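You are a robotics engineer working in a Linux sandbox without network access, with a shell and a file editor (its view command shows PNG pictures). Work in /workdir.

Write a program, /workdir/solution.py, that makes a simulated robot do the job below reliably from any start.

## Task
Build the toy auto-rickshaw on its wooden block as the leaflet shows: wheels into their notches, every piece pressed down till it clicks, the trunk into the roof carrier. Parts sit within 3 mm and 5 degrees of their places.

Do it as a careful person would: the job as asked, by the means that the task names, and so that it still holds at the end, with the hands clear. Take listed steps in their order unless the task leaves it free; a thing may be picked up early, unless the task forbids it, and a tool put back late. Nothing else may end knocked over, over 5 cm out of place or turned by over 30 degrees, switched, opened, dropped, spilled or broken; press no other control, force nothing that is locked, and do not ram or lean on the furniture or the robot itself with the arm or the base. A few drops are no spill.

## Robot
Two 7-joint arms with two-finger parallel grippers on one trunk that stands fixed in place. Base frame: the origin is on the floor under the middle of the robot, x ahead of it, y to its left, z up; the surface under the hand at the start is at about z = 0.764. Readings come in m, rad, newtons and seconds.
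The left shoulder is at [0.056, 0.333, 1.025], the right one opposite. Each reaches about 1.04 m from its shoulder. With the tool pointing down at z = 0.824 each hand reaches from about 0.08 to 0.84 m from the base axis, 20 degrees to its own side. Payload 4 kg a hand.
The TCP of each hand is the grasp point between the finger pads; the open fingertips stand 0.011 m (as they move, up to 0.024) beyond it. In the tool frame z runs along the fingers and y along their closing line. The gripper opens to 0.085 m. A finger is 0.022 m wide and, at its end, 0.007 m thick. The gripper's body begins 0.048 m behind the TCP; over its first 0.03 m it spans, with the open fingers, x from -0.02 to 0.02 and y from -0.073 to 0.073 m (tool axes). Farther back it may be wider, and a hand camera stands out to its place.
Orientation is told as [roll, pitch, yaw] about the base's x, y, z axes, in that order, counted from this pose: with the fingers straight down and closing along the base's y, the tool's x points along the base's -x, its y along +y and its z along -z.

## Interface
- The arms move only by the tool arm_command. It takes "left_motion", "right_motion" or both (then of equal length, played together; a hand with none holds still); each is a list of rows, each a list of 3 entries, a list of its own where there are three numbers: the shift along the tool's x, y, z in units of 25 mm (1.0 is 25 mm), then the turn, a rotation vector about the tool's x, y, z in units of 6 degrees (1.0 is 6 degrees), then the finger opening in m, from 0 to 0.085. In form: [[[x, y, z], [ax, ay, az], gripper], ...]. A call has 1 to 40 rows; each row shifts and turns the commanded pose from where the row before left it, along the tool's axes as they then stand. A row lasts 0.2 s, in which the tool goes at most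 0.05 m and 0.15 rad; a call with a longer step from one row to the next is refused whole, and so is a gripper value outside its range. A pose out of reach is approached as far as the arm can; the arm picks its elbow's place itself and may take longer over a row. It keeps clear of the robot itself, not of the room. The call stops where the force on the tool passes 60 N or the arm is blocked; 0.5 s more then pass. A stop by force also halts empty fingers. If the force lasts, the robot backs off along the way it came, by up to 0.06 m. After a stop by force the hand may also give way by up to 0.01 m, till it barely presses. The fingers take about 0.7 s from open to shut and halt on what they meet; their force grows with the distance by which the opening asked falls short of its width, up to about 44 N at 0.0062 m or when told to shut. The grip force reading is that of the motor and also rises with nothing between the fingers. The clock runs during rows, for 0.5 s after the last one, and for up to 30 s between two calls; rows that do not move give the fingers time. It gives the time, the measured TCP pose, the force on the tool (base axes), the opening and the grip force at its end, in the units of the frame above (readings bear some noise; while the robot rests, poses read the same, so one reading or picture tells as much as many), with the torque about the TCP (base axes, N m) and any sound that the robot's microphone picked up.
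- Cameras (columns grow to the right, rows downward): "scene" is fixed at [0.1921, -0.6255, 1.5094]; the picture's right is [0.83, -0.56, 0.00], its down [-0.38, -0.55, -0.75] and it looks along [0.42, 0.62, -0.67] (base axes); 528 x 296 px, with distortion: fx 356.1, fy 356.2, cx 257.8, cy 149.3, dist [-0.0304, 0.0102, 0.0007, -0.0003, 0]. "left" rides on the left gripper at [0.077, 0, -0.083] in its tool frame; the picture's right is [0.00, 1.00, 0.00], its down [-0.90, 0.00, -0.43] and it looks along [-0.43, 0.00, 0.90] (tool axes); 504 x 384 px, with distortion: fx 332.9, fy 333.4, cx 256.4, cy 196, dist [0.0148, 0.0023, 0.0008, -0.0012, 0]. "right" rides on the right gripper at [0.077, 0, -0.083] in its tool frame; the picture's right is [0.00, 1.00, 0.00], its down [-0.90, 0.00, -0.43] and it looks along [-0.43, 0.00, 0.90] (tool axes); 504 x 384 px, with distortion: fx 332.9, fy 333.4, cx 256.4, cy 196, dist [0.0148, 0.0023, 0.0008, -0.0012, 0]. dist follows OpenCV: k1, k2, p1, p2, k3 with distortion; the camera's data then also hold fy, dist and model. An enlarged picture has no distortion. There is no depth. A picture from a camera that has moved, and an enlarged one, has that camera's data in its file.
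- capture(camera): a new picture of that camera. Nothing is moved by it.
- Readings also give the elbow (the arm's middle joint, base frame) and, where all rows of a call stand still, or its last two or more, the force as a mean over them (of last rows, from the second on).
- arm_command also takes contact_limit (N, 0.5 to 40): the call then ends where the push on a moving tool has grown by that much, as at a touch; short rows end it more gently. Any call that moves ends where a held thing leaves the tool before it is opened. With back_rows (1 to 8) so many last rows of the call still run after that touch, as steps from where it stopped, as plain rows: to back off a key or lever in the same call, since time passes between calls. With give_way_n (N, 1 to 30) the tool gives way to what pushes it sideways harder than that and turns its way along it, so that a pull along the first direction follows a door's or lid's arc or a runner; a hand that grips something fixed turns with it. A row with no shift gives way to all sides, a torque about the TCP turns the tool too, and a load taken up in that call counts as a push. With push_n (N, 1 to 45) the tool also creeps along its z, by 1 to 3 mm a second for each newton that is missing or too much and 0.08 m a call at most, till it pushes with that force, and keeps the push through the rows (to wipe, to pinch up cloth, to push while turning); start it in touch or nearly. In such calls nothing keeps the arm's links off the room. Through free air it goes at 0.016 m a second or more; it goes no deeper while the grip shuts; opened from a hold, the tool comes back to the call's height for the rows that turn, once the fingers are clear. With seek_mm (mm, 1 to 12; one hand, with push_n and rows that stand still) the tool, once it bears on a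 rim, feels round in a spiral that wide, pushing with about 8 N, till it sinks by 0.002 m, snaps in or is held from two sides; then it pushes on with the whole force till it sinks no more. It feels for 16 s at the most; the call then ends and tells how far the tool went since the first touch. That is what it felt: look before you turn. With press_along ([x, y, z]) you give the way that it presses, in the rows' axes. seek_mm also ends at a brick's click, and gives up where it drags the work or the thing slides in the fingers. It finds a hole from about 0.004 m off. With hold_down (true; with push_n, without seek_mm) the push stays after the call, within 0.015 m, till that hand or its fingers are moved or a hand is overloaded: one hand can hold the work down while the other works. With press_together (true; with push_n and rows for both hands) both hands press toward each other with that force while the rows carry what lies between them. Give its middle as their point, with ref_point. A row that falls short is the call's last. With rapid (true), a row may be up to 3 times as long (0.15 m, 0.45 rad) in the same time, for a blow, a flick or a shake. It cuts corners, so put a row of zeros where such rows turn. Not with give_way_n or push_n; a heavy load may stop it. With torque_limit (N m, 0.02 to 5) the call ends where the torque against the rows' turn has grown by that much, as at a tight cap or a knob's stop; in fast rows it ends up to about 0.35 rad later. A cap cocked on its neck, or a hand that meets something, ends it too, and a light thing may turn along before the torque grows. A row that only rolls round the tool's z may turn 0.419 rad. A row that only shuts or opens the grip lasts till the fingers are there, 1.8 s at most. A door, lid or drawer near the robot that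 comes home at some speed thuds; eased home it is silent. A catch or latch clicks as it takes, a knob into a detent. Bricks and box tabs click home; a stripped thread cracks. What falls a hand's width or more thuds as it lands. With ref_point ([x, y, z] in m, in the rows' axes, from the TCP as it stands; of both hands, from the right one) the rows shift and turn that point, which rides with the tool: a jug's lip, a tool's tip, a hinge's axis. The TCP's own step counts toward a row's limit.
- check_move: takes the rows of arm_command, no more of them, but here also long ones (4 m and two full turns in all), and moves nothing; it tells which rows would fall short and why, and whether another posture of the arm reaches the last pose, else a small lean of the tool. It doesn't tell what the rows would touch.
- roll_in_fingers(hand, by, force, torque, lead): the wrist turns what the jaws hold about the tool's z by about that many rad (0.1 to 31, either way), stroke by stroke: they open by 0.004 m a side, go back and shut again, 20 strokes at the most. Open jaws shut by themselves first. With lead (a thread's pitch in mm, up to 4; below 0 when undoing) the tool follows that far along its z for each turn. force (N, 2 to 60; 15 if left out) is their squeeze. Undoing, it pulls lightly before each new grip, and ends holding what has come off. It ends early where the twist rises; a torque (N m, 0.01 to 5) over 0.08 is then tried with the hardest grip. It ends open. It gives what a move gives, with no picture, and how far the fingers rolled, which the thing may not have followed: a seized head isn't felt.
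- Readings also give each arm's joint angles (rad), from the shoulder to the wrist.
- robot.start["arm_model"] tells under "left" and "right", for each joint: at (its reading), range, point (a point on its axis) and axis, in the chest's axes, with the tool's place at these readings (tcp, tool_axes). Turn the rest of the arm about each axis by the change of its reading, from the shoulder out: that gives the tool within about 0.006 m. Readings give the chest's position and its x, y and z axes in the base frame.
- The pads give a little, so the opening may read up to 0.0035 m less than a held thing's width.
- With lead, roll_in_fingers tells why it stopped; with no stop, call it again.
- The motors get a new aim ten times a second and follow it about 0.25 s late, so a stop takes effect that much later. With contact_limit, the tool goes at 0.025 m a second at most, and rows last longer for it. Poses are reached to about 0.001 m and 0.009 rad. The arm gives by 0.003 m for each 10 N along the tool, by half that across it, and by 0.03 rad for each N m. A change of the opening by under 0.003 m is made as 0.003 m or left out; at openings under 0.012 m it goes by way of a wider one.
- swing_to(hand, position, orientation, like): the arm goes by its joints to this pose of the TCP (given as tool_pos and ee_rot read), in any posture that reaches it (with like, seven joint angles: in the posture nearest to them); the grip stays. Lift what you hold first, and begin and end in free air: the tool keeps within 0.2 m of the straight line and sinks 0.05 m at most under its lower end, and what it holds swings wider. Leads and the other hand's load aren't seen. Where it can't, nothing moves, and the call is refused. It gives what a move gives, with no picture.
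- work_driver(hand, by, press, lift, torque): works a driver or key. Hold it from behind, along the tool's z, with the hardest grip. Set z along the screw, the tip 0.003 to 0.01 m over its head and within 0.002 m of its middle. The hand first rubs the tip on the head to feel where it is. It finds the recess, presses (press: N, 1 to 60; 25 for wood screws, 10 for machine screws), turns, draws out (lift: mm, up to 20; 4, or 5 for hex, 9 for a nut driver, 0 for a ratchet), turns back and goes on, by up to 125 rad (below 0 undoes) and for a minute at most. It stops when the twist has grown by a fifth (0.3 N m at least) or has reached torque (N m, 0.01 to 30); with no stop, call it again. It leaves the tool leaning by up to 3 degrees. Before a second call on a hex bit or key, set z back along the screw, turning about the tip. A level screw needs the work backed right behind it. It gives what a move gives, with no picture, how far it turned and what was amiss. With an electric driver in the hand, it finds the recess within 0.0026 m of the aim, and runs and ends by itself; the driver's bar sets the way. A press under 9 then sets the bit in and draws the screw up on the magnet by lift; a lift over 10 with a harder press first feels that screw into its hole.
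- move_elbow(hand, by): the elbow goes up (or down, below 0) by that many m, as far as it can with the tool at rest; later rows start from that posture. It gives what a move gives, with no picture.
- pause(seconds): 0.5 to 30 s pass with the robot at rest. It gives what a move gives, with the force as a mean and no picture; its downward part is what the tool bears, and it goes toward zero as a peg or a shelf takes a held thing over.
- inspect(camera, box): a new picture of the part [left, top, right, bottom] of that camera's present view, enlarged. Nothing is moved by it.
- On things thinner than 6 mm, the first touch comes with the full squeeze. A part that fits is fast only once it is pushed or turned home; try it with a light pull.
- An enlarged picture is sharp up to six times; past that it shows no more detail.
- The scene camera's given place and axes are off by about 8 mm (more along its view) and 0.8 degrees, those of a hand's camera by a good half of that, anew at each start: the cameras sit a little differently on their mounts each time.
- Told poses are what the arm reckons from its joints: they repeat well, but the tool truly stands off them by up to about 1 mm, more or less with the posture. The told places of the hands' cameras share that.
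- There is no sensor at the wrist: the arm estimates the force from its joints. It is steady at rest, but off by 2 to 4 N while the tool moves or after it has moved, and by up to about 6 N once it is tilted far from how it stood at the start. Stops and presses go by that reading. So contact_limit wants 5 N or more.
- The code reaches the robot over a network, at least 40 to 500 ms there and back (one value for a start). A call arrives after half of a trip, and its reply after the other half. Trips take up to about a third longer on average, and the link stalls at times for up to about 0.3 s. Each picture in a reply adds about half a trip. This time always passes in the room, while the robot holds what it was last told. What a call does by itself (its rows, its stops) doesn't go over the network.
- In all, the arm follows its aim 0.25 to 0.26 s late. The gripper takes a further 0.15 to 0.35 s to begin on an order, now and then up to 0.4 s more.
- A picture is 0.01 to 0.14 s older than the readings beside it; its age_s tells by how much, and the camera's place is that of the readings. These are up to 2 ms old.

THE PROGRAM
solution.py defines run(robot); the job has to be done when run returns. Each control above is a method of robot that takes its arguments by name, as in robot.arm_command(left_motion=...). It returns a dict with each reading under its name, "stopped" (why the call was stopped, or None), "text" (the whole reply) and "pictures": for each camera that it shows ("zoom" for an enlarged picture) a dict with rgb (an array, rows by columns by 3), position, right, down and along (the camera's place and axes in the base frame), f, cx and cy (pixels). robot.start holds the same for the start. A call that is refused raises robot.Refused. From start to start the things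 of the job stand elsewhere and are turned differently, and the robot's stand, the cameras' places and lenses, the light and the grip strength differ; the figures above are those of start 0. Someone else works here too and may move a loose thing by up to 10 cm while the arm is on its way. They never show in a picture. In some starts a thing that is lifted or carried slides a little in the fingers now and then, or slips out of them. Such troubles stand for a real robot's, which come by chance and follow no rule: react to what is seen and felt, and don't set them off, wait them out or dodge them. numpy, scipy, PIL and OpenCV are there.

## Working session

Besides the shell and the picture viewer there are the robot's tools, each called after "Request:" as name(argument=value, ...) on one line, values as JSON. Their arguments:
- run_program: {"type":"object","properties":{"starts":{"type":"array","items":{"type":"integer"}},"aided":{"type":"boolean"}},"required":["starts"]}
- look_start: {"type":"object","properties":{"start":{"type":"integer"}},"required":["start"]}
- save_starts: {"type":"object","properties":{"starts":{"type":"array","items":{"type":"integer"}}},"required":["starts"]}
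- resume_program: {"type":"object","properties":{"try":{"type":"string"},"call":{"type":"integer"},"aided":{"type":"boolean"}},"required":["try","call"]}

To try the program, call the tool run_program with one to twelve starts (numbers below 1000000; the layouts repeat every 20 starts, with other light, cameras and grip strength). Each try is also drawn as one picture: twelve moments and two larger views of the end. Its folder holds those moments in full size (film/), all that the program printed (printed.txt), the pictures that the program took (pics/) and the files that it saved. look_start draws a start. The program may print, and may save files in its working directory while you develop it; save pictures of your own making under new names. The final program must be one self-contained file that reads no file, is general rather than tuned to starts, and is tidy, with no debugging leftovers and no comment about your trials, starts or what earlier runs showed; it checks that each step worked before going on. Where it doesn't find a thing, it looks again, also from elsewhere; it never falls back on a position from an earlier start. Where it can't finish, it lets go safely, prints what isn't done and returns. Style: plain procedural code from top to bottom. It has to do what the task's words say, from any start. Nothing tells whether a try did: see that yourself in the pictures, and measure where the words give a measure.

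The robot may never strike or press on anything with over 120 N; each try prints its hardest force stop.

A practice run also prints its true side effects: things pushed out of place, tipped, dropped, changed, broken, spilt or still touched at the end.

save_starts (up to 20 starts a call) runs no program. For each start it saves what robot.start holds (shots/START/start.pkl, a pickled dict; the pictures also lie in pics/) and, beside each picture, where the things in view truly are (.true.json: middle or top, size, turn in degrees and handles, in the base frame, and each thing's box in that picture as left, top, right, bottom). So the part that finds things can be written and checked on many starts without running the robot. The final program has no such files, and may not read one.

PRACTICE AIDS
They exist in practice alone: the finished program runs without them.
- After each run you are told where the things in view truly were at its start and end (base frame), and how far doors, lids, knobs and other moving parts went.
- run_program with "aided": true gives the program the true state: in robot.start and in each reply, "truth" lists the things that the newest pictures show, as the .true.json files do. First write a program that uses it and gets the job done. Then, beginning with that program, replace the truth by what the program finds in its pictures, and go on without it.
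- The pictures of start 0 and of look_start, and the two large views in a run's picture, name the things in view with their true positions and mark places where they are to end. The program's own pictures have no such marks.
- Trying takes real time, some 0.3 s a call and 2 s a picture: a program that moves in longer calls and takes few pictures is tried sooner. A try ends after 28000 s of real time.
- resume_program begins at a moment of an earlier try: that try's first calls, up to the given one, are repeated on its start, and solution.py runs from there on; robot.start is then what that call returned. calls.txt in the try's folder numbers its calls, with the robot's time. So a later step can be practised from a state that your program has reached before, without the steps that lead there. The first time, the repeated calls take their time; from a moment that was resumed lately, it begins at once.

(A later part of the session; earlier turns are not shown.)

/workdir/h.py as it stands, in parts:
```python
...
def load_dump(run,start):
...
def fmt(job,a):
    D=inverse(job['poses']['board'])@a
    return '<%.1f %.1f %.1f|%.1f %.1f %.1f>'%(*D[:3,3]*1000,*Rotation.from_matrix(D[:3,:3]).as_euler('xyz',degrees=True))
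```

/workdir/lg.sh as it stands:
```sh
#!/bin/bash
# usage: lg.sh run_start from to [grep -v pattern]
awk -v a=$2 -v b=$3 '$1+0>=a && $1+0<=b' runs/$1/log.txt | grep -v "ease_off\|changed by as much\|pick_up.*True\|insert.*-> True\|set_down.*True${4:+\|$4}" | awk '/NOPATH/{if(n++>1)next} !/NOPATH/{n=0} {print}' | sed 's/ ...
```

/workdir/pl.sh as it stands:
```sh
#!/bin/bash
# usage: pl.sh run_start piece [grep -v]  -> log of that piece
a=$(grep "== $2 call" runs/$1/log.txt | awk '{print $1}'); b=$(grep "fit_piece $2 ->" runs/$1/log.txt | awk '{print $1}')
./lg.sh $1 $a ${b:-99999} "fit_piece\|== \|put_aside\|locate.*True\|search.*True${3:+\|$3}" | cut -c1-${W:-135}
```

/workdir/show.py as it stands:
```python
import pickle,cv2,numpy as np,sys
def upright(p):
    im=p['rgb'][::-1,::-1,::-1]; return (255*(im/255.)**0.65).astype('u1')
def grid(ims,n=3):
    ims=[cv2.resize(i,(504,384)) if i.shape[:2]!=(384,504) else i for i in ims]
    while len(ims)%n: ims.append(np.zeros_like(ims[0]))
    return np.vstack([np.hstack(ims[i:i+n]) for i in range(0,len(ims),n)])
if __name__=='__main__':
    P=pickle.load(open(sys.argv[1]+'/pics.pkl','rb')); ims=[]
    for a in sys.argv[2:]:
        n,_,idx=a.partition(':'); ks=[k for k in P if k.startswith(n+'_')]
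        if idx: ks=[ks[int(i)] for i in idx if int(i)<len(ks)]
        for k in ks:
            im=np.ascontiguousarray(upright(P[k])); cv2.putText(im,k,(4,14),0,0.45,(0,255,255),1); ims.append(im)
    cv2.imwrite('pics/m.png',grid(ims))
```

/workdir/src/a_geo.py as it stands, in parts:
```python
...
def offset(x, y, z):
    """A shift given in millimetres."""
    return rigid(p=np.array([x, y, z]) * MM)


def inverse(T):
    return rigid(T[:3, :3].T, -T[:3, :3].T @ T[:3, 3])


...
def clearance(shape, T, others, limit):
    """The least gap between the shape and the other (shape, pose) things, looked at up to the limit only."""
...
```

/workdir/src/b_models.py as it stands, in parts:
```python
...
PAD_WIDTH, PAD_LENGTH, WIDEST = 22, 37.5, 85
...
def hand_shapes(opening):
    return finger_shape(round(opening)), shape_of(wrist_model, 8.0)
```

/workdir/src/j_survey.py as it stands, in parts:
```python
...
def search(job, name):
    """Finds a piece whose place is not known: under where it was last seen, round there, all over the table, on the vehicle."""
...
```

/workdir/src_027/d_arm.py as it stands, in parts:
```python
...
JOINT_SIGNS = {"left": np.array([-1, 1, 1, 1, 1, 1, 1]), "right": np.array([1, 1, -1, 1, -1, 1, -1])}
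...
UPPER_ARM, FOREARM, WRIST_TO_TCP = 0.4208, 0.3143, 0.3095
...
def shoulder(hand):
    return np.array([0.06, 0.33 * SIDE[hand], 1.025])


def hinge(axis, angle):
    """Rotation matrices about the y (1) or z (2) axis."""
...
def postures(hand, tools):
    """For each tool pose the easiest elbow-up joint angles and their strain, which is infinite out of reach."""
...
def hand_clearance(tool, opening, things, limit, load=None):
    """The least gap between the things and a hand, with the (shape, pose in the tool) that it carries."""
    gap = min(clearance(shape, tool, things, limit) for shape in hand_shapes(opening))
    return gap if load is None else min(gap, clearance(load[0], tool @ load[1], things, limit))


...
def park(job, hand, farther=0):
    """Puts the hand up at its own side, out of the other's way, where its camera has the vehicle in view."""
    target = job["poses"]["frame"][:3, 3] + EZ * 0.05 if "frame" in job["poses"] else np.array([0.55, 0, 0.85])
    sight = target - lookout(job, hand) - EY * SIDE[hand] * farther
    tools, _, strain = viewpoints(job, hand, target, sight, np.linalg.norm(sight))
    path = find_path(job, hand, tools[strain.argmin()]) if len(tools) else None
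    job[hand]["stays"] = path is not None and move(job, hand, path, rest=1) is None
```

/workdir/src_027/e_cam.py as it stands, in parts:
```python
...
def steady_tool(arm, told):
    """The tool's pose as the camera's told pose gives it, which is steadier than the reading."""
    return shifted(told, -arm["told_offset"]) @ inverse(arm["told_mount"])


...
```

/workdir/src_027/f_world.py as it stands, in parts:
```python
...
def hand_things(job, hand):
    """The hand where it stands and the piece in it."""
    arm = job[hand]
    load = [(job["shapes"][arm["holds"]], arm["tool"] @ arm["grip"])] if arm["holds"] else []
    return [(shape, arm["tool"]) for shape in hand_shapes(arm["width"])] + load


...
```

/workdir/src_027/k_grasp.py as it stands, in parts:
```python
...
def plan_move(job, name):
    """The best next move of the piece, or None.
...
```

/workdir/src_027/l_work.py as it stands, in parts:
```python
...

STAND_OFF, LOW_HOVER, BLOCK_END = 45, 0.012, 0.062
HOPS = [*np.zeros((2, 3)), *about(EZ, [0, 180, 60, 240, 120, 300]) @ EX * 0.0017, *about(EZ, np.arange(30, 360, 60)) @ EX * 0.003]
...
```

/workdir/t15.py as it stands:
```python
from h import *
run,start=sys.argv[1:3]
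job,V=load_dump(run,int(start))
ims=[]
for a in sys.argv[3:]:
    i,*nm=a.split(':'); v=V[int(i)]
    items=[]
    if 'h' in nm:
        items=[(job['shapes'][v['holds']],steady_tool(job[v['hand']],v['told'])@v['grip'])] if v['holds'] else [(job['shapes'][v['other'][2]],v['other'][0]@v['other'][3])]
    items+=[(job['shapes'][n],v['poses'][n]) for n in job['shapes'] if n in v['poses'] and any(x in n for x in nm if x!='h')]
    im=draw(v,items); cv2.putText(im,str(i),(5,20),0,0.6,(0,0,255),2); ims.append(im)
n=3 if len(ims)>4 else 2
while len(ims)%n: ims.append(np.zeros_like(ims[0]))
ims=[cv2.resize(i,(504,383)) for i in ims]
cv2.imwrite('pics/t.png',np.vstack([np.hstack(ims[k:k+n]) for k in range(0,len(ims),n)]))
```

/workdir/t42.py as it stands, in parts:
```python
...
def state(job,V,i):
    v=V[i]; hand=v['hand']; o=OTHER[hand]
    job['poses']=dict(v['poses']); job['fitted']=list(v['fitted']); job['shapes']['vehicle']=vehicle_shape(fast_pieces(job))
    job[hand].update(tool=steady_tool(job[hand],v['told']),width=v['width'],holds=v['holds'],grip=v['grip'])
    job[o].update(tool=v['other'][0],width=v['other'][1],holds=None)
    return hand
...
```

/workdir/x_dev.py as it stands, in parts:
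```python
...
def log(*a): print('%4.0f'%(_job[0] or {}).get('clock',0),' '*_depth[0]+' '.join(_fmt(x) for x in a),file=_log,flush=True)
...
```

```bash
cd /workdir && sed -n 255,274p runs/027_start234/log.txt | cut -c1-210; echo; W=170 ./pl.sh 027_start237 "left door" | head -40; echo;  W=170 ./pl.sh 027_start227 "right door" | head -30
```

```text
1149   push_down {} at [0.0, 0.0, 4.4] F [-3.9, -3.2, 16.6] w68.0 
1151   push_down {} at [-0.3, 0.3, 3.3] F [-6.2, -3.8, 20.7] w68.0 
1153   push_down {} at [-0.2, -0.4, 2.3] F [-8.0, -4.5, 24.6] w68.0 
1155   push_down {} at [-0.3, -0.4, 2.3] F [-8.6, -4.9, 29.2] w68.0 
1157   push_down {} at [-0.9, -0.1, 1.7] F [-9.5, -5.5, 32.8] w68.0 
1158   push_down {} at [-1.2, 0.0, 1.6] F [-10.2, -6.4, 34.9] w68.0 
1165   check_grip v228 v229 0.78 (-0.2 -1.1 2.0|-6.0 0.7 0.1) | r226 0.44(-0.5 0.3 0.0) l227 0.68(0.4 -0.1 -0.1)
1179  insert roof carrier -> True
1179  inspect_piece v232 v233 0.56 (0.1 -0.1 5.0|-0.4 0.0 0.7) | r230 0.70(0.1 -0.2 0.0) l231 0.63(0.3 -0.0 -0.1)
1208   lower {contact_limit:8} at [-66.0, 1.1, 119.5] F [-2.6, 0.1, 6.1] w0.0 
1210   push_down {} at [-66.0, 1.9, 118.4] F [-1.5, 0.2, 10.4] w0.0 
1212   push_down {} at [-66.0, 2.0, 118.4] F [-2.7, 0.9, 14.8] w0.0 
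1214   push_down {} at [-65.9, 2.0, 118.3] F [-4.2, 1.8, 20.6] w0.0 
1216   push_down {} at [-65.9, 2.1, 118.3] F [-5.8, 2.9, 26.1] w0.0 
1218     ! stopped in row 5 (left hand): the force on the tool passed its limit at 60 N (the readings are from after the stop); the commanded heard: snap
1218   push_down {} at [-66.1, 1.8, 115.5] F [-1.3, 0.6, 0.2] w0.0 
1220  press_home roof carrier -> left
1220 fit_piece roof carrier -> True
1220 == trunk call 605 rss 500 frame [591 5.3 804]
1220  PLAN trunk <375.4 45.9 -24.9|-0.0 -0.0 0.0> r w38 come50 go50 tilt 15>15 tip(0 0 15) lean0 1s

 972 PLAN left door <-355.4 170.8 -25.0|0 0 -0.1> l w5 come17 go0 tilt 15>23 tip(-48 0 22) HANDOVER <-225.3 -0.8 93.6|0 -7.5 -9.5> 3s
 980 track v213 0.96 (2.4 -4.7 0|0 0 0.7)
 989 hold_out left door -> True
 990 check_grip v216 v217 0.56 (-0.7 0.2 -0.4|0.2 0.4 -0.2) | l214 0.00(0.8 0 0) r215 0.69(-1.1 -1.0 0.5)
 990 PLAN left door <-227.2 -1.6 92.2|0.1 -7.1 -9.8> r w5 come17 go17 tilt 23>30 tip(3 0 65) 0s
1002 track v218 0.38 (0.9 0 -0.1|0 0.1 0.1)
1012 !  5 (left hand): the arm was blocked (hand on the other arm)
1012 park {} at [-296.6 2.3 161.5] F [2.0 -0.9 -4.4] w16.0 
1014 check_grip v221 0.83 (0 0 0.1|0 0.2 0.2) | r219 0.65(-0.7 -1.3 0) l220 0.00(1.0 0.1 0.5)
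1022 check_grip v224 0.81 (0 0 0.1|0 0.3 0) | r222 0.45(-0.1 0.4 0) l223 0.00(1.0 0 0.5)
1028 lower {10} at [0.5 0.7 8.8] F [-2.7 -0.1 12.5] w6.1 
1032 check_grip v227 0.84 (-0.1 0 0.1|0 0.2 -0.1) | r225 0.47(-0.1 -0.1 0) l226 0.00(1.2 0 0.6)
1038 lower {10} at [0.2 0.2 9.1] F [-3.3 -1.0 11.6] w6.1 
1042 check_grip v230 0.82 (-0.1 0 0.1|0 0.1 0) | r228 0.45(0.1 0 0) l229 0.00(1.1 0 0.5)
1047 lower {10} at [0.6 1.5 9.5] F [-1.0 0.6 3.4] w6.1 
1049 push_down {} at [0.7 1.5 9.5] F [-1.6 0.1 6.0] w6.1 
1059 check_grip v233 v234 0.75 (-4.6 -0.1 -3.5|0 3.0 -0.1) | r231 0.66(0.4 0.2 0) l232 0.63(-0.4 1.5 1.0)
1072 check_grip v237 v238 0.81 (-0.3 0.4 -0.2|0.1 0.1 0.3) | r235 0.50(-0.3 0.2 0) l236 0.61(-0.1 1.1 1.0)
1080 lower {10} at [1.1 -2.3 6.9] F [-2.3 0.2 7.8] w6.1 
1083 check_grip v241 v242 0.74 (0.1 -0.3 -0.1|-0.1 0 0) | r239 0.48(0.1 0.2 0) l240 0.61(-0.4 1.3 1.1)
1092 lower {10} at [-0.8 1.5 5.9] F [-2.8 -1.5 5.5] w6.1 
1094 check_grip v245 v246 0.83 (-0.2 0.1 -0.1|0 0 0) | r243 0.46(-0.3 -0.3 0) l244 0.60(-0.2 1.2 1.1)
1103 lower {10} at [1.6 -0.5 5.3] F [-0.2 1.3 5.4] w6.1 
1107 check_grip v249 v250 0.74 (0.2 0.1 0.2|0.1 -0.2 -0.4) | r247 0.68(0.5 -0.5 0) l248 0.62(-0.1 1.1 1.0)
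1118 check_grip v253 v254 0.84 (-0.2 0.1 0.1|0 0.1 0.3) | r251 0.49(-0.1 -0.3 0) l252 0.60(-0.2 1.3 1.0)
1126 lower {10} at [0 0.6 4.6] F [-1.5 -0.4 4.5] w6.1 
1128 push_down {} at [-0.2 -0.1 1.6] F [-1.3 -0.3 6.1] w6.1 
1129 push_down {} at [-0.2 0.3 1.3] F [-2.9 -1.3 11.8] w6.1 
1131 ! heard: snap
1131 push_down {} at [0 0.9 0.2] F [-2.6 -2.4 16.7] w6.1 
1138 PLAN canopy <195.2 -49.7 -24.8|0.1 -0.1 0> r w10 come22 go22 tilt 0>0 tip(112 -0 18) 1s

1030 PLAN right door <-354.9 130.1 -25.0|0 0 0.8> l w5 come17 go17 tilt 0>0 tip(-0 0 57) 1s
1044 track v195 0.67 (1.4 -1.3 0|0.1 -0.1 -0.4)
1056 check_grip v198 v199 0.58 (1.2 -0.4 -0.5|-0.2 0 0.2) | l196 0.57(0.2 0.7 0) r197 0.66(-0.9 -1.4 0.8)
1066 check_grip v202 v203 0.43 (0.5 -0.1 0.6|0 0.2 0.1) | l200 0.44(0.1 -0.1 0) r201 0.66(-1.3 -1.5 0.7)
1074 lower {10} at [1.6 -1.0 5.6] F [0.4 0 5.1] w5.9 
1075 check_grip v206 v207 0.42 (-0.5 -0.1 0.2|0 0.1 0) | l204 0.45(0.1 0 0) r205 0.65(-1.0 -1.4 0.8)
1084 lower {10} at [1.1 -0.9 5.6] F [-2.0 0.4 5.1] w5.9 
1087 check_grip v210 v211 0.43 (1.1 -0.1 0.4|0 0 0) | l208 0.43(0.1 -0.2 0) r209 0.65(-1.4 -1.4 0.8)
1096 lower {10} at [0.5 2.2 8.8] F [-1.8 2.2 10.1] w5.9 
1102 check_grip v214 v215 0.53 (0.8 0 -0.4|0 -0.2 -0.2) | l212 0.54(0 0 0) r213 0.67(-1.1 -1.6 0.9)
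1111 check_grip v218 v219 0.41 (-1.6 0 0.1|0 0.2 0.2) | l216 0.43(-0.1 0 0) r217 0.64(-1.0 -1.2 0.8)
1129 lower {10} at [1.6 -2.0 3.1] F [-0.3 -2.2 1.6] w5.9 
1131 push_down {} at [1.4 -1.8 2.6] F [-1.5 -2.6 5.1] w5.9 
1133 push_down {} at [1.4 -1.8 2.4] F [-2.6 -1.3 11.2] w5.9 
1135 ! heard: snap
1135 push_down {} at [1.6 -1.5 1.5] F [-2.1 0.1 16.0] w5.9 
1143 PLAN left door <-354.8 170.6 -25.0|-0.1 0 0> l w5 come17 go17 tilt 0>0 tip(-0 0 57) 0s
```

```bash
cd /workdir && grep -h "blocked" runs/02[2-7]_start*/log.txt | cut -c1-230; grep -l "blocked" runs/02[2-7]_start*/log.txt; grep -c HANDOVER runs/02[367]_start*/log.txt | grep -v ":0" | tr '\n' ' '; cat > t45.py <<'E'
from t42 import *
job,V=load_dump('027',237)
for i in (216,217,218,219,220,224):
    v=V[i]; print(i,v['hand'],fmt(job,steady_tool(job[v['hand']],v['told'])),fmt(job,v['other'][0]))
hand=state(job,V,219); L=job['left']['tool']; R=job['right']['tool']
print(L[:3],R[:3])
print('gap',hand_clearance(L,16,hand_things(job,'right')[:2],0.1))
for h,T in(('left',L),('right',R)):
    a=postures(h,T)[0][0]*JOINT_SIGNS[h]; up=hinge(2,a[0])@hinge(1,a[1]); print(h,'elbow',shoulder(h)+UPPER_ARM*up[:,2],'wrist',T[:3,3]-WRIST_TO_TCP*T[:3,2])
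E
OMP_NUM_THREADS=1 python t45.py; grep -n " 10[01][0-9]\.[0-9] s" runs/027_start237/calls.txt | cut -c1-100; ls runs/027_start237/film
```

```text
1012     ! stopped in row 5 (left hand): the arm was blocked (hand on the other arm); the commanded pose is now the measured one
runs/027_start237/log.txt
runs/026_start227/log.txt:5 runs/026_start229/log.txt:1 runs/027_start229/log.txt:1 runs/027_start237/log.txt:1 216 left <-284.7 12.6 131.4|179.9 -22.7 -10.4> <251.7 -186.5 274.5|174.4 47.0 -42.5>
217 right <251.7 -186.5 274.5|174.4 47.0 -42.5> <-284.7 12.6 131.4|179.9 -22.7 -10.4>
218 right <-204.8 -1.6 221.1|180.0 -22.9 169.3> <-284.4 12.8 131.4|180.0 -22.7 -10.5>
219 right <9.6 47.7 203.2|180.0 -30.4 178.7> <-300.4 10.8 187.8|173.5 -21.6 -7.7>
220 left <-300.8 10.8 187.8|173.4 -21.5 -7.6> <9.6 47.7 203.2|180.0 -30.4 178.7>
224 right <6.4 47.9 106.4|179.8 -29.9 179.3> <-300.7 10.9 187.8|173.4 -21.5 -7.6>
[[-0.12 -0.98 -0.16  0.6 ]
 [-0.92  0.17 -0.35  0.21]
 [ 0.37  0.1  -0.92  0.99]] [[ 0.02  1.    0.01  0.64]
 [ 0.86 -0.02  0.51 -0.1 ]
 [ 0.51  0.   -0.86  1.01]]
gap 0.1
left elbow [0.34 0.32 1.34] wrist [0.65 0.31 1.28]
right elbow [ 0.33 -0.3   1.34] wrist [ 0.64 -0.26  1.27]
540:540 1001.6 s arm_command
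541:541 1001.8 s inspect
542:542 1005.0 s arm_command
543:543 1006.9 s arm_command
544:544 1008.1 s arm_command
545:545 1010.0 s arm_command
546:546 1011.6 s arm_command
547:547 1014.3 s arm_command
548:548 1014.5 s inspect
549:549 1014.7 s inspect
550:550 1015.0 s inspect
00_0s.png
01_45s.png
02_110s.png
03_162s.png
04_230s.png
05_322s.png
06_510s.png
07_709s.png
08_927s.png
09_1088s.png
10_1273s.png
11_1465s.png
```

```bash
cd /workdir && cat > t45.py <<'E'
from t42 import *
job,V=load_dump('027',237)
hand=state(job,V,218); R0=job['right']['tool']; L0=V[218]['other'][0]
R=R0@offset(0,0,45); L=L0@offset(0,0,-45); Lb=V[219]['other'][0]
job['right'].update(tool=R,width=6,holds=None); job['left'].update(tool=L,width=16,opening=16,holds=None,joints=postures('left',L)[0][0]); job['poses'].pop('left door',None)
th=hand_things(job,'right')
print('gaps start',hand_clearance(L0,6,th,0.1),hand_clearance(L,16,th,0.1),'blocked',hand_clearance(Lb,16,th,0.1))
for nm,(s,T) in zip(('finger','wrist'),th): print(nm,[round(clearance(q,Lb,[(s,T)],0.1)*1000,1) for q in hand_shapes(16)])
for h,T in(('left',Lb),('right',R)):
    a=postures(h,T)[0][0]*JOINT_SIGNS[h]; up=hinge(2,a[0])@hinge(1,a[1]); print(h,'tcp',T[:3,3],'x',T[:3,0],'elbow',shoulder(h)+UPPER_ARM*up[:,2],'wrist',T[:3,3]-WRIST_TO_TCP*T[:3,2])
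import h as H
H.move=lambda job,hand,path,**k:[print(fmt(job,T),round(hand_clearance(T,16,th,0.1)*1000)) for T in path]
park(job,'left')
E
OMP_NUM_THREADS=1 python t45.py; python t15.py 027 237 218 220 >/dev/null 2>&1
```

```text
gaps start 0.009494359812725311 -0.009992729929834049 blocked -0.011075404660425808
finger [np.float64(33.9), np.float64(42.0)]
wrist [np.float64(37.1), np.float64(-11.1)]
left tcp [0.6  0.21 0.99] x [-0.12 -0.92  0.37] elbow [0.34 0.32 1.34] wrist [0.65 0.31 1.28]
right tcp [0.59 0.13 0.98] x [0.17 0.91 0.39] elbow [ 0.31 -0.16  1.32] wrist [0.57 0.01 1.27]
<-312.1 4.0 176.5|176.7 -23.5 -1.4> -4
<-321.8 -3.4 180.1|173.3 -23.8 7.0> 2
<-331.0 -11.0 183.7|169.8 -23.7 15.3> 11
<-339.8 -18.8 187.4|166.2 -23.1 23.6> 21
<-348.1 -26.7 191.1|162.7 -22.0 31.9> 29
<-356.0 -34.7 194.8|159.4 -20.5 39.9> 40
<-363.4 -42.7 198.5|156.2 -18.6 47.7> 48
<-370.4 -50.9 202.3|153.3 -16.2 55.3> 57
<-376.9 -59.0 206.0|150.7 -13.5 62.7> 68
<-383.1 -67.2 209.8|148.5 -10.4 69.8> 72
<-388.7 -75.4 213.6|146.5 -7.1 76.7> 80
<-394.0 -83.6 217.4|144.9 -3.4 83.4> 87
<-398.8 -91.8 221.2|143.7 0.4 90.0> 92
<-403.3 -99.9 225.0|142.9 4.4 96.4> 98
<-407.3 -107.9 228.8|142.4 8.6 102.7> 100
<-410.9 -115.8 232.6|142.3 12.9 109.1> 100
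<-414.2 -123.6 236.4|142.6 17.2 115.4> 100
<-417.0 -131.3 240.2|143.4 21.6 121.9> 100
<-419.6 -138.9 244.0|144.6 26.0 128.6> 100
<-421.7 -146.3 247.8|146.5 30.3 135.6> 100
<-423.6 -153.5 251.5|149.0 34.5 143.0> 100
<-425.1 -160.5 255.3|152.3 38.5 150.9> 100
<-426.3 -167.3 259.0|156.4 42.2 159.5> 100
<-427.2 -173.9 262.6|161.5 45.5 168.9> 100
<-427.8 -180.3 266.3|167.6 48.3 179.1> 100
<-428.1 -186.5 269.9|174.7 50.4 -169.7> 100
<-428.3 -192.4 273.5|-177.3 51.7 -157.9> 100
<-428.1 -198.0 277.0|-168.8 52.0 -145.6> 100
<-427.8 -203.4 280.5|-160.3 51.3 -133.4> 100
```

View /workdir/pics/t.png

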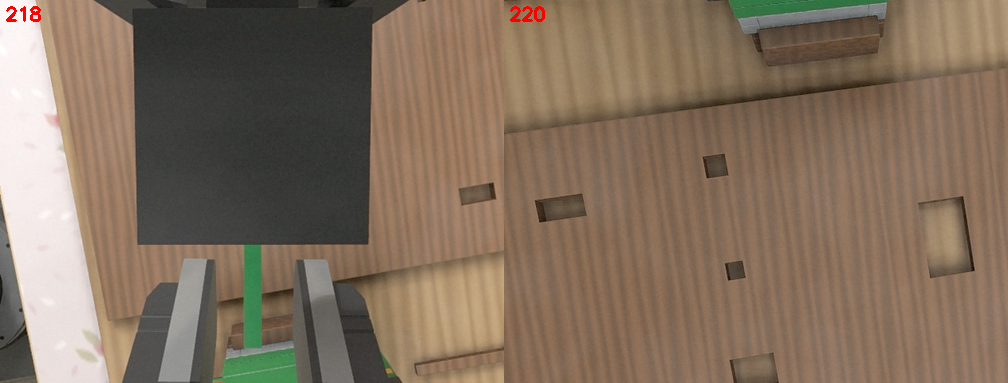

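```bash
cd /workdir && sed -n 60,312p src/k_grasp.py
```

```text
def hand_corners(tools, widths):
    """The outermost corners of the hand at each of the tool poses."""
    tips = [np.c_[np.full(len(widths), x), s * (widths / 2 + 12), fingertip(widths)] * MM
            for x in span(PAD_WIDTH) for s in (-1, 1)]
    wrist = shape_of(wrist_model, 8.0)["hull"]
    corners = np.concatenate([np.stack(tips, 1), np.broadcast_to(wrist, (len(widths), *wrist.shape))], 1)
    return corners @ tools[..., :3, :3].swapaxes(-1, -2) + tools[..., None, :3, 3]


def reach_cost(job, hand, tools, widths, rise=0.02):
    """The cost of working at and above each tool pose: for lean, strain, hanging low off the board, crossing over
    and being like a pose that has just failed."""
    cost = lean_cost(tools)
    use = np.flatnonzero(cost < np.inf)
    if len(use):
        tools, bounds = tools[use], job["shapes"]["board"]["bounds"]
        corners = hand_corners(tools, widths[use])
        height = corners[..., 2] - job["table"]
        local = carry(inverse(job["poses"]["board"]), corners)[..., :2]
        beyond = np.linalg.norm(local - np.clip(local, *bounds[:, :2]), axis=2)
        cost[use] += np.where(height.min(1) > MM, 30 * np.maximum(0, np.minimum(beyond - 0.08, 0.25) - height).max(1), np.inf)
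        cost[use] += np.where(np.linalg.norm(corners - lookout(job, OTHER[hand]), axis=2).min(1) > 0.22,
                              4 * np.maximum(0, -SIDE[hand] * tools[:, 1, 3] - 0.1), np.inf)
        for failed in job[hand]["shunned"]:
            change = np.abs(inverse(failed) @ tools - np.eye(4))
            cost[use] += 1.5 * (change < [0.35, 0.35, 0.35, 0.02]).all((1, 2))
        higher = tools + np.outer(np.r_[0, 0, rise, 0], [0, 0, 0, 1])
        cost[use] += np.max([postures(hand, poses)[1] for poses in (tools, higher, tools @ offset(0, 0, -45))], 0)
    return cost


def cheapest(bounds, extra):
    """The option with the least cost and that cost; extra(k) is what option k costs above its bound."""
    best, least, patience = None, np.inf, 0.1
    for k in np.argsort(bounds):
        if bounds[k] + patience >= least:
            break
        cost = bounds[k] + extra(k)
        patience += 0.015 * (cost < np.inf)
        if cost < least:
            best, least = k, cost
    return best, least


def finger_room(piece_at, tool, width, things):
    """The cost of a grasp for its tightness, and the opening with which the fingers best come and go."""
    gap = hand_clearance(tool, width, things, 4 * MM)
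    if gap < MM or hand_clearance(tool, width + 2, [piece_at], MM) < 0.3 * MM:
        return np.inf, None
    options = []
    for opening in np.clip(width + np.array([12, 8, 5]), 13, WIDEST):
        least = gap
        for back in (0, 10, 22, 45):
            if least > MM:
                least = min(least, hand_clearance(tool @ offset(0, 0, -back), opening, [*things, piece_at], 4 * MM))
        options.append((least, opening))
        if least > 0.9 * gap:
            break
    gap, opening = max(options)
    for up in (0.012, 0.03):
        gap = min(gap, hand_clearance(shifted(tool, EZ * up), width, things, 4 * MM))
    return (3 * MM / gap - 0.75 if gap > MM else np.inf), opening


def free_spots(job, name, foot):
    """Flat places on the board, clear of its pockets, with the most room round them."""
    board = job["poses"]["board"]
    spots = carry(board, np.array([(x, y, 0) for x in range(-400, 401, 15) for y in range(-105, 200, 15)]) * MM)
    spots[:, 2] = ground_height(job, spots)
    disc = np.vstack([about(EZ, np.arange(0, 360, 15)) @ EX * (foot + 0.008) * share for share in (0.3, 0.55, 0.8, 1)])
    flat = (ground_height(job, (spots[:, None] + disc).reshape(-1, 3)).reshape(len(spots), -1) == spots[:, 2:]).all(1)
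    spots = spots[flat]
    pegs = np.vstack([carry(board @ KIT[other]["pocket"], job["shapes"][other]["probes"]) for other in KIT])
    holes = cKDTree(pegs[pegs[:, 2] < board[2, 3] + (TRAY_TOP - 1) * MM, :2])
    others = cKDTree(np.vstack([carry(T, shape["skin"]["p"][::20])[:, :2] for shape, T in known_things(job, [name, "board"])]))
    room = others.query(spots[:, :2])[0] * ((holes.query(spots[:, :2])[0] > foot + 0.005) | (foot > 0.035))
    chosen = []
    for k in np.argsort(-room):
        if room[k] > foot + 0.01 and all(np.linalg.norm(spots[k] - spot) > 0.04 for spot in chosen):
            chosen.append(spots[k])
    return chosen[:24]


def upright(name, T):
    """Of the poses that look the same, the one with the piece's top most upward."""
    return max((T @ twin for twin in KIT[name]["twins"]), key=lambda U: U[2, 2])


def giver_of(job):
    """The hand that holds a piece out for the other to take, or None."""
    return next((hand for hand in HANDS if job[hand]["holds"]), None)


def leanings(job, name, T):
    """The piece's pose, then that pose tipped more and more as a hand at the edge of reach has to lean outward."""
    middle = carry(T, job["shapes"][name]["middle"])
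    axis = unit(np.cross(middle - shoulder(nearer_hands(middle)[0]), EZ))
    return [nudged(T, np.r_[0, 0, 0, axis * lean], middle) for lean in np.radians([0, 4, 8, 14])]


def plan_move(job, name):
    """The best next move of the piece, or None.

    A move names hand, grasp, width, the openings to come and to go with, the piece's pose at its end and what that end is:
    its "place", a "stop" on the board or a "handover"."""
    T = job["poses"][name] = upright(name, job["poses"][name])
    for start in [T] if giver_of(job) else leanings(job, name, T):
        if plan := plan_from(job, name, start) or (None if giver_of(job) else plan_handover(job, name, start)):
            return dict(plan, lean=inverse(T) @ start)
    return None


def shortlist(grasps, costs, tightness):
    """The cheapest grasps that have room, no two of them much alike, and their costs."""
    chosen = {}
    for g in np.argsort(costs)[:np.isfinite(costs).sum()]:
        new = all(distance_between(grasps[g], grasps[h]) > 0.006 or angle_between(grasps[g], grasps[h]) > 20 for h in chosen)
        if len(chosen) < 30 and new and (cost := costs[g] + tightness(g)) < np.inf:
            chosen[g] = cost
    return chosen


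def plan_handover(job, name, start):
    """A move that holds the piece out over the board so that the other hand can take it as its place demands."""
    shape, things = job["shapes"][name], obstacles(job, [name])
    grasps, widths, poorness = grasps_of(name)
    home = job["poses"]["frame"] @ KIT[name]["place"]
    spots = carry(job["poses"]["board"], np.array([(-230, 0, 130), (230, 0, 130), (0, -40, 260)]) * MM)

    def choices(hand, T):
        return shortlist(grasps, poorness + reach_cost(job, hand, T @ grasps, widths),
                         lambda g: finger_room((shape, T), T @ grasps[g], widths[g], things)[0])

    @functools.cache
    def meeting(hand, first, last):
        opened = [(part, grasps[first]) for opening in (widths[first], WIDEST) for part in hand_shapes(min(opening, widths[first] + 10))]
        if min(hand_clearance(grasps[last] @ offset(0, 0, -back), min(WIDEST, widths[last] + 8), opened, 0.005) for back in (0, 25)) < 0.005:
            return np.inf, None
        turns = about(EZ, np.arange(0, 360, 20)) @ rotation(turn_between(unit(grasps[first, :3, 2] + grasps[last, :3, 2]), -EZ))
        poses = np.array([rigid(R, spot - R @ shape["middle"]) for spot in spots for R in turns])
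        pairs = (hand, first), (OTHER[hand], last)
        cost = sum(reach_cost(job, side, poses @ grasps[g], np.full(len(poses), widths[g])) for side, g in pairs)
        apart = sum(-SIDE[side] * (poses @ grasps[g])[:, 1, 2] for side, g in pairs)
        cost += np.where(apart > 0.4, 2 - apart + 3 * poses[:, 2, 3], np.inf)
        k, least = cheapest(cost, lambda k: 0 if all(hand_clearance(poses[k] @ grasps[g], WIDEST, things, 0.03) >= 0.03
                                                     for _, g in pairs) else np.inf)
        return least, poses[k] if k is not None else None

    options = {}
    for hand in HANDS:
        firsts = choices(hand, start)
        lasts = choices(OTHER[hand], home) if firsts else {}
        options.update({(hand, first, last): firsts[first] + lasts[last] for first in firsts for last in lasts})
    k, _ = cheapest(np.array(list(options.values())), lambda k: meeting(*list(options)[k])[0])
    if k is None:
        return None
    hand, g, _ = option = list(options)[k]
    return dict(hand=hand, grasp=grasps[g], width=widths[g], end=meeting(*option)[1], kind="handover",
                come=finger_room((shape, start), start @ grasps[g], widths[g], things)[1])


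def plan_from(job, name, start):
    """The best move of the piece to its place or, where no grasp serves both ends, to a stop on the board."""
    shape, things, giver = job["shapes"][name], obstacles(job, [name]), giver_of(job)
    grasps, widths, poorness = grasps_of(name)
    twins = np.array(KIT[name]["twins"])
    homes = job["poses"]["frame"] @ KIT[name]["place"] @ twins
    rests = rests_of(name)
    giving = [(part, job[giver]["tool"]) for more in (0, 10)
              for part in hand_shapes(min(WIDEST, job[giver]["width"] + more))] if giver else []

    def room(T, g):
        return finger_room((shape, T), T @ grasps[g], widths[g], things)

    def move_of(hand, g, end, kind):
        return dict(hand=HANDS[hand], grasp=grasps[g], width=widths[g], end=end, kind=kind,
                    come=room_at_start(g)[1], go=room(end, g)[1])

    room_at_start = functools.cache(lambda g: finger_room((shape, start), start @ grasps[g], widths[g], things + giving))
    room_at_home = functools.cache(lambda t, g: room(homes[t], g)[0])
    picking = np.array([poorness + reach_cost(job, hand, start @ grasps, widths) + (np.inf if hand == giver else 0)
                        for hand in HANDS])
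    placing = np.array([[reach_cost(job, hand, T @ grasps, widths, 0.07) + lean_cost(T @ grasps) / 2 for T in homes]
                        for hand in HANDS])

    def best_finish(before, extra):
        def cost(k):
            _, t, g = np.unravel_index(k, placing.shape)
            first = extra(g)
            return first + room_at_home(t, g) if first < np.inf else first
        k, least = cheapest((before + placing).ravel(), cost)
        return least, k is not None and np.unravel_index(k, placing.shape)

    direct, choice = best_finish(picking[:, None], lambda g: room_at_start(g)[0])
    if direct < picking.min() + STOP_COST + 2 or not rests:
        return move_of(choice[0], choice[2], homes[choice[1]], "place") if choice else None

    resting = np.array([[np.where(hand_corners(rest @ twin @ grasps, widths)[..., 2].min(1) > 2 * MM,
                                  lean_cost(rest @ twin @ grasps), np.inf) for twin in twins] for rest, _ in rests])
    regrasping = resting[:, 0] + poorness
    finishes = [best_finish(cost, lambda g: 0) for cost in regrasping]
    onward = [(least, choice and choice[2]) for least, choice in finishes]
    later = (resting.min(1) + np.array([least for least, _ in finishes])[:, None]).min(0) + STOP_COST + regrasping
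    onward = [min(now, (row.min(), row.argmin())) for now, row in zip(onward, later)]
    bounds = picking[:, None, None] + resting + np.array([least for least, _ in onward])[:, None, None] + STOP_COST

    @functools.cache
    def stops(r):
        poses = [rigid(R, spot) @ rests[r][0] for spot in free_spots(job, name, rests[r][1])
                 for R in about(EZ, np.arange(0, 360, 20))]
        poses = np.reshape([T for T in poses if clearance(shape, T, known_things(job, [name, "board"]), 0.01) >= 0.01], (-1, 4, 4))
        g = onward[r][1]
        hands = [HANDS[finishes[r][1][0]]] if onward[r][0] == finishes[r][0] else HANDS
        return poses, np.min([reach_cost(job, hand, poses @ grasps[g], np.full(len(poses), widths[g])) for hand in hands], 0)

    @functools.cache
    def best_stop(hand, r, t, g):
        poses, after = stops(r)
        ends = poses @ twins[t]
        cost = reach_cost(job, HANDS[hand], ends @ grasps[g], np.full(len(ends), widths[g])) + after
        cost += np.linalg.norm(ends[:, :3, 3] - start[:3, 3], axis=1)
        cost[np.argsort(cost)[40:]] = np.inf
        k, least = cheapest(cost, lambda k: room(ends[k], g)[0] + room(poses[k], onward[r][1])[0])
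        return (least - resting[r, t, g] - resting[r, 0, onward[r][1]], ends[k]) if k is not None else (np.inf, None)

    def cost_by_stop(k):
        option = np.unravel_index(k, bounds.shape)
        first = room_at_start(option[3])[0]
        return first + best_stop(*option)[0] if first < np.inf else first

    k, least = cheapest(np.where(bounds < direct, bounds, np.inf).ravel(), cost_by_stop)
    if least < direct:
        option = np.unravel_index(k, bounds.shape)
        return move_of(option[0], option[3], best_stop(*option)[1], "stop")
    return move_of(choice[0], choice[2], homes[choice[1]], "place") if choice else None


def pick_cost(job, name, T):
    """The cost of the easiest grasp of the piece at this pose."""
    grasps, widths, poorness = grasps_of(name)
    piece_at, things = (job["shapes"][name], T), obstacles(job, [name])
    bounds = poorness + np.min([reach_cost(job, hand, T @ grasps, widths) for hand in HANDS], 0)
    return cheapest(bounds, lambda g: finger_room(piece_at, T @ grasps[g], widths[g], things)[0])[1]


def shove_stroke(job, name, contact, direction):
    """The hand and the first and last tool pose with which shut fingers push the piece at the contact, or None."""
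    shape, T, things = job["shapes"][name], job["poses"][name], obstacles(job, [name])
    hand, bottom = nearer_hands(contact)[0], carry(T, shape["hull"])[:, 2].min()
    outward, heading = (np.degrees(np.arctan2(v[1], v[0])) for v in (contact - shoulder(hand), direction))
    for height, tilt, spin in itertools.product((3 * MM, 11 * MM, 19 * MM), (0, 15, 30), (90, 270, 0, 180)):
```

```bash
cd /workdir && python - <<'E'
def sub(f,a,b):
    s=open(f).read(); assert s.count(a)==1,(f,a,s.count(a)); open(f,'w').write(s.replace(a,b))
f='src/k_grasp.py'
sub(f,'''def leanings(job''','''def giving_hand(tool, width):
    """The room that a hand takes as it holds a piece out, opens and draws back."""
    stages = [(0, width)] + [(back, min(WIDEST, width + 10)) for back in np.linspace(0, STAND_OFF, 4)]
    return [(part, tool @ offset(0, 0, -back)) for back, opening in stages for part in hand_shapes(opening)]


def leanings(job''')
sub(f,'''        opened = [(part, grasps[first]) for opening in (widths[first], WIDEST) for part in hand_shapes(min(opening, widths[first] + 10))]
        if min(hand_clearance(grasps[last] @ offset(0, 0, -back), min(WIDEST, widths[last] + 8), opened, 0.005) for back in (0, 25)) < 0.005:
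''','''        giving, opening = giving_hand(grasps[first], widths[first]), min(WIDEST, widths[last] + 8)
        if any(hand_clearance(grasps[last] @ offset(0, 0, -back), opening, giving, 0.005) < 0.005
               for back in (0, 22, STAND_OFF)):
''')
sub(f,'''    giving = [(part, job[giver]["tool"]) for more in (0, 10)
              for part in hand_shapes(min(WIDEST, job[giver]["width"] + more))] if giver else []
''','''    giving = giving_hand(job[giver]["tool"], job[giver]["width"]) if giver else []
''')
sub(f,'tools @ offset(0, 0, -45))]','tools @ offset(0, 0, -STAND_OFF))]')
sub(f,'for back in (0, 10, 22, 45):','for back in (0, 10, 22, STAND_OFF):')
sub('src/l_work.py','STAND_OFF, LOW_HOVER, BLOCK_END = 45, 0.012, 0.062','LOW_HOVER, BLOCK_END = 0.012, 0.062')
E
sed -n 1,58p src/k_grasp.py; grep -h HANDOVER runs/02[2-7]*/log.txt | cut -c1-150
cat > t46.py <<'E'
# replay handover plans
from t42 import *
for run,st in (('027',237),('027',229),('026',229),('026',227)):
    job,V=load_dump(run,st); want=None; n=0
    for l in open(f'runs/{run}_start{st}/log.txt'):
        if 'HANDOVER' in l: want=re.search(r'PLAN (.*?) <',l)[1]
        m=re.match(r' *(\d+) +track v(\d+)',l)
        if m and want and n<1:
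            n+=1; state(job,V,int(m[2])); job['left']['holds']=job['right']['holds']=None
            t=time.time(); p=plan_move(job,want)
            print(st,want,p and (p['kind'],p['hand'],fmt(job,p['end']),np.round(p['grasp'][:3,3]*1000)),'%.0fs'%(time.time()-t))
            if p and p['kind']=='handover':
                a=job[p['hand']]; a.update(holds=want,tool=p['end']@p['grasp'],width=p['width'],grip=inverse(p['grasp'])); job['poses'][want]=p['end']
                q=plan_move(job,want); print('   then',q and (q['kind'],q['hand'],np.round(q['grasp'][:3,3]*1000)))
            want=None
E
```

```text
# ---------------------------------------------------------------- choosing hand, grasp and way

STEEPEST, STOP_COST, SHOVE = 62, 4.0, 0.03


@functools.cache
def grasps_of(name):
    """Ways to hold the piece: the tool's poses in the piece's axes, the widths held (mm) and how poor each hold is."""
    found = []
    for axis, *ranges in KIT[name]["pinches"]:
        low, high = np.array([span(extent) for extent in ranges]).T
        width, y = (high - low)[axis], np.eye(3)[axis]
        steps = [[(a + b) / 2] if k == axis else np.linspace(a, b, int(min(b - a, 60)) + 2)
                 for k, (a, b) in enumerate(zip(low, high))]
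        face = np.array(list(itertools.product(*steps)))
        for z in about(y, np.arange(0, 360, 15)) @ np.roll(y, 1):
            x = np.cross(y, z)
            across, along = face @ x, face @ z
            half = np.ptp(across) / 2
            count = min(6, int(half / 5) + 1)
            for side, depth in itertools.product(across.mean() + np.arange(-count, count + 1) * max(5, half / 6), (3.5, 5, 8, 12, 17, 24)):
                under = np.abs(across - side) < PAD_WIDTH / 2 - 1.5
                if not under.any():
                    continue
                tip = along[under].min() + depth
                under &= along < tip
                spread = np.sqrt(across[under].var() + along[under].var() + 1)
                contact = face[under].mean(0)
                cost = (3 / spread + min(np.hypot(*contact[:2]), 40) / 30 + abs(contact @ x - side) / 8 + max(0, 12 - depth) ** 2 / 60
                        + max(0, tip - contact @ z - 12) / 6)
                place = (side * x + face[0, axis] * y + (tip - fingertip(width)) * z) * MM
                found += [(rigid(np.c_[s * x, s * y, z], place), width, cost) for s in (1, -1)]
    return tuple(map(np.array, zip(*found)))


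@functools.cache
def rests_of(name):
    """Poses in which the piece stands firmly on flat ground at the origin, each with the radius of its foot."""
    shape = shape_of(KIT[name]["model"])
    if KIT[name]["twins"] is ROLLING:
        return [(rigid(p=-EZ * shape["bounds"][0, 2]), shape["reach"])]
    cloud = np.random.default_rng(0).uniform(*shape["bounds"], (8000, 3))
    centre = cloud[depth_outside(shape, cloud).min(1) < 0].mean(0)
    rests = []
    for *down, distance in np.unique(np.round(ConvexHull(shape["hull"]).equations, 5), axis=0):
        R = rotation(turn_between(np.array(down), -EZ))
        rest = rigid(R, np.r_[-(R @ centre)[:2], -distance])
        points = carry(rest, shape["hull"])
        foot = points[points[:, 2] < 0.2 * MM, :2]
        margin = -ConvexHull(foot, qhull_options="QJ").equations[:, 2].max() if len(foot) > 3 else 0
        known = any((rest @ twin)[2, :3] @ other[2, :3] > 0.99 for other, _ in rests for twin in KIT[name]["twins"])
        if margin > 0.12 * carry(rest, centre)[2] and not known:
            rests.append((rest, np.linalg.norm(foot, axis=1).max()))
    return rests


def lean_cost(tools):
    tilt = np.degrees(np.arccos(np.clip(-tools[..., 2, 2], -1, 1)))
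1324  PLAN canopy <50.4 0.2 107.9|178.8 -2.7 179.3> l w10 come22 go0 tilt 31>60 tip(0 9 -7) lean0 HANDOVER <-242.6 82.5 130.0|-90.0 0.0 -90.1> 11s
1418  PLAN canopy <52.6 0.1 112.7|-180.0 -1.8 -180.0> l w10 come22 go0 tilt 60>53 tip(0 5 -11) lean0 HANDOVER <-241.6 82.5 125.1|-67.5 -0.0 -90.1> 12s
1490  PLAN canopy <49.7 1.6 106.7|179.7 -3.0 179.8> l w10 come22 go0 tilt 30>60 tip(0 9 -7) lean0 HANDOVER <-242.6 82.5 130.0|-90.0 0.0 -90.1> 9s
1559  PLAN canopy <54.1 -0.6 108.5|179.4 -3.5 179.6> l w10 come22 go0 tilt 61>53 tip(0 5 -11) lean0 HANDOVER <-241.6 82.5 125.1|-67.5 -0.0 -90.1> 14s
1638  PLAN canopy <52.7 -1.3 112.3|-179.9 -1.8 179.6> r w10 come22 go0 tilt 30>60 tip(0 9 -7) lean0 HANDOVER <12.6 -122.5 260.0|-90.0 0.0 89.9> 14s
 982  PLAN right door <-338.8 111.0 -21.6|-90.0 0.5 -151.4> l w81 come85 go0 tilt 14>45 tip(-33 -1 40) lean0 HANDOVER <-25.9 -42.4 234.0|-44.0 10.5 -7
 978  PLAN left door <-101.6 136.3 -26.0|-90.3 5.7 -178.9> l w81 come85 go0 tilt 36>45 tip(28 -4 40) lean0 HANDOVER <-255.6 4.5 104.0|-40.9 -20.7 -122
 972  PLAN left door <-355.4 170.8 -25.0|-0.0 0.0 -0.1> l w5 come17 go0 tilt 15>23 tip(-48 0 22) lean0 HANDOVER <-225.3 -0.8 93.6|-0.0 -7.5 -9.5> 3s
```

```bash
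cd /workdir && sed -i 's/^STEEPEST, STOP_COST, SHOVE = 62, 4.0, 0.03/STEEPEST, STOP_COST, SHOVE, STAND_OFF = 62, 4.0, 0.03, 45/' src/k_grasp.py && OMP_NUM_THREADS=1 timeout 560 python t46.py; W=150 ./pl.sh 026_start227 canopy "check_grip\|push_down\|track" | head -40
```

```text
237 left door ('place', 'left', '<-7.7 48.3 9.3|0.0 0.0 0.0>', array([-3.,  0., 84.])) 3s
229 left door ('handover', 'left', '<-255.6 4.5 104.0|-40.9 -20.7 -122.1>', array([ 35., -15.,  40.])) 4s
   then ('place', 'right', array([-7.,  0., 81.]))
229 right door ('handover', 'left', '<-25.9 -42.4 234.0|-44.0 10.5 -74.0>', array([-36., -14.,  40.])) 5s
   then ('place', 'right', array([-0.,  0., 81.]))
227 canopy ('handover', 'left', '<-242.6 82.5 130.0|-90.0 0.0 -90.1>', array([  0.,  -3., -29.])) 12s
   then ('place', 'right', array([112., -24.,  42.]))
1224 PLAN canopy <195.4 -50.0 -25.4|0 -0.2 0.1> r w10 come22 go22 tilt 0>0 tip(112 -0 18) 1s
1267 lower {10} at [-0.4 0.5 0.6] F [-0.2 -3.5 -0.2] w11.9 
1286 lower {10} at [-0.7 0.3 1.1] F [0.1 -4.6 0.8] w11.9 
1297 inspect_piece v274 v275 0.65 (0.9 1.2 7.4|0.1 1.5 0) | r272 0.35(-1.7 0 0) l273 0.32(-0.2 0.3 -0.2)
1324 study canopy v279.. True 0.427 <50.4 0.2 107.9|178.8 -2.7 179.3>
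1324 PLAN canopy <50.4 0.2 107.9|178.8 -2.7 179.3> l w10 come22 go0 tilt 31>60 tip(0 9 -7) HANDOVER <-242.6 82.5 130.0|-90.0 0 -90.1> 11s
1362 pick_up canopy -> False
1391 study canopy v286.. True 0.517 <52.6 0.1 112.7|-180.0 -1.8 -180.0>
1418 study roof carrier v292.. True 0.792 <140.0 123.6 -24.6|0 0 0>
1418 PLAN canopy <52.6 0.1 112.7|-180.0 -1.8 -180.0> l w10 come22 go0 tilt 60>53 tip(0 5 -11) HANDOVER <-241.6 82.5 125.1|-67.5 0 -90.1> 12s
1460 pick_up canopy -> False
1490 study canopy v299.. True 0.423 <49.7 1.6 106.7|179.7 -3.0 179.8>
1490 PLAN canopy <49.7 1.6 106.7|179.7 -3.0 179.8> l w10 come22 go0 tilt 30>60 tip(0 9 -7) HANDOVER <-242.6 82.5 130.0|-90.0 0 -90.1> 9s
1525 pick_up canopy -> False
1559 study canopy v306.. True 0.44 <54.1 -0.6 108.5|179.4 -3.5 179.6>
1559 PLAN canopy <54.1 -0.6 108.5|179.4 -3.5 179.6> l w10 come22 go0 tilt 61>53 tip(0 5 -11) HANDOVER <-241.6 82.5 125.1|-67.5 0 -90.1> 14s
1604 pick_up canopy -> False
1638 study canopy v313.. True 0.509 <52.7 -1.3 112.3|-179.9 -1.8 179.6>
1638 PLAN canopy <52.7 -1.3 112.3|-179.9 -1.8 179.6> r w10 come22 go0 tilt 30>60 tip(0 9 -7) HANDOVER <12.6 -122.5 260.0|-90.0 0 89.9> 14s
1678 pick_up canopy -> False
1702 study canopy v320.. True 0.749 <-114.2 0.2 105.7|0.1 1.7 -0.5>
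1702 PLAN canopy <-114.2 0.2 105.7|0.1 1.7 -0.5> r w10 come22 go22 tilt 2>0 tip(112 -0 18) 1s
1743 lower {10} at [-0.6 0.7 3.0] F [-1.1 -5.1 2.7] w11.9 
1763 lower {10} at [-0.7 1.3 4.1] F [0.5 -4.1 4.6] w11.9 
1784 lower {10} at [-0.9 1.7 4.4] F [-1.4 -2.6 5.3] w11.9 
1816 lower {10} at [-0.8 -0.5 3.7] F [0.6 -5.6 5.4] w11.9 
1836 lower {10} at [-2.9 1.3 4.6] F [-0.3 -4.3 5.4] w11.9 
1856 lower {10} at [0.9 -0.6 4.3] F [0.6 -3.6 5.0] w11.9 
1887 lower {10} at [-1.9 -0.3 9.7] F [0 -2.5 1.7] w12.3 
1901 lower {10} at [2.2 1.3 6.1] F [0.2 -2.7 0.6] w12.3 
1905 PLAN roof carrier <140.0 123.6 -24.6|0 0 0> r w54 come66 go66 tilt 0>0 tip(-0 0 5) 1s
```

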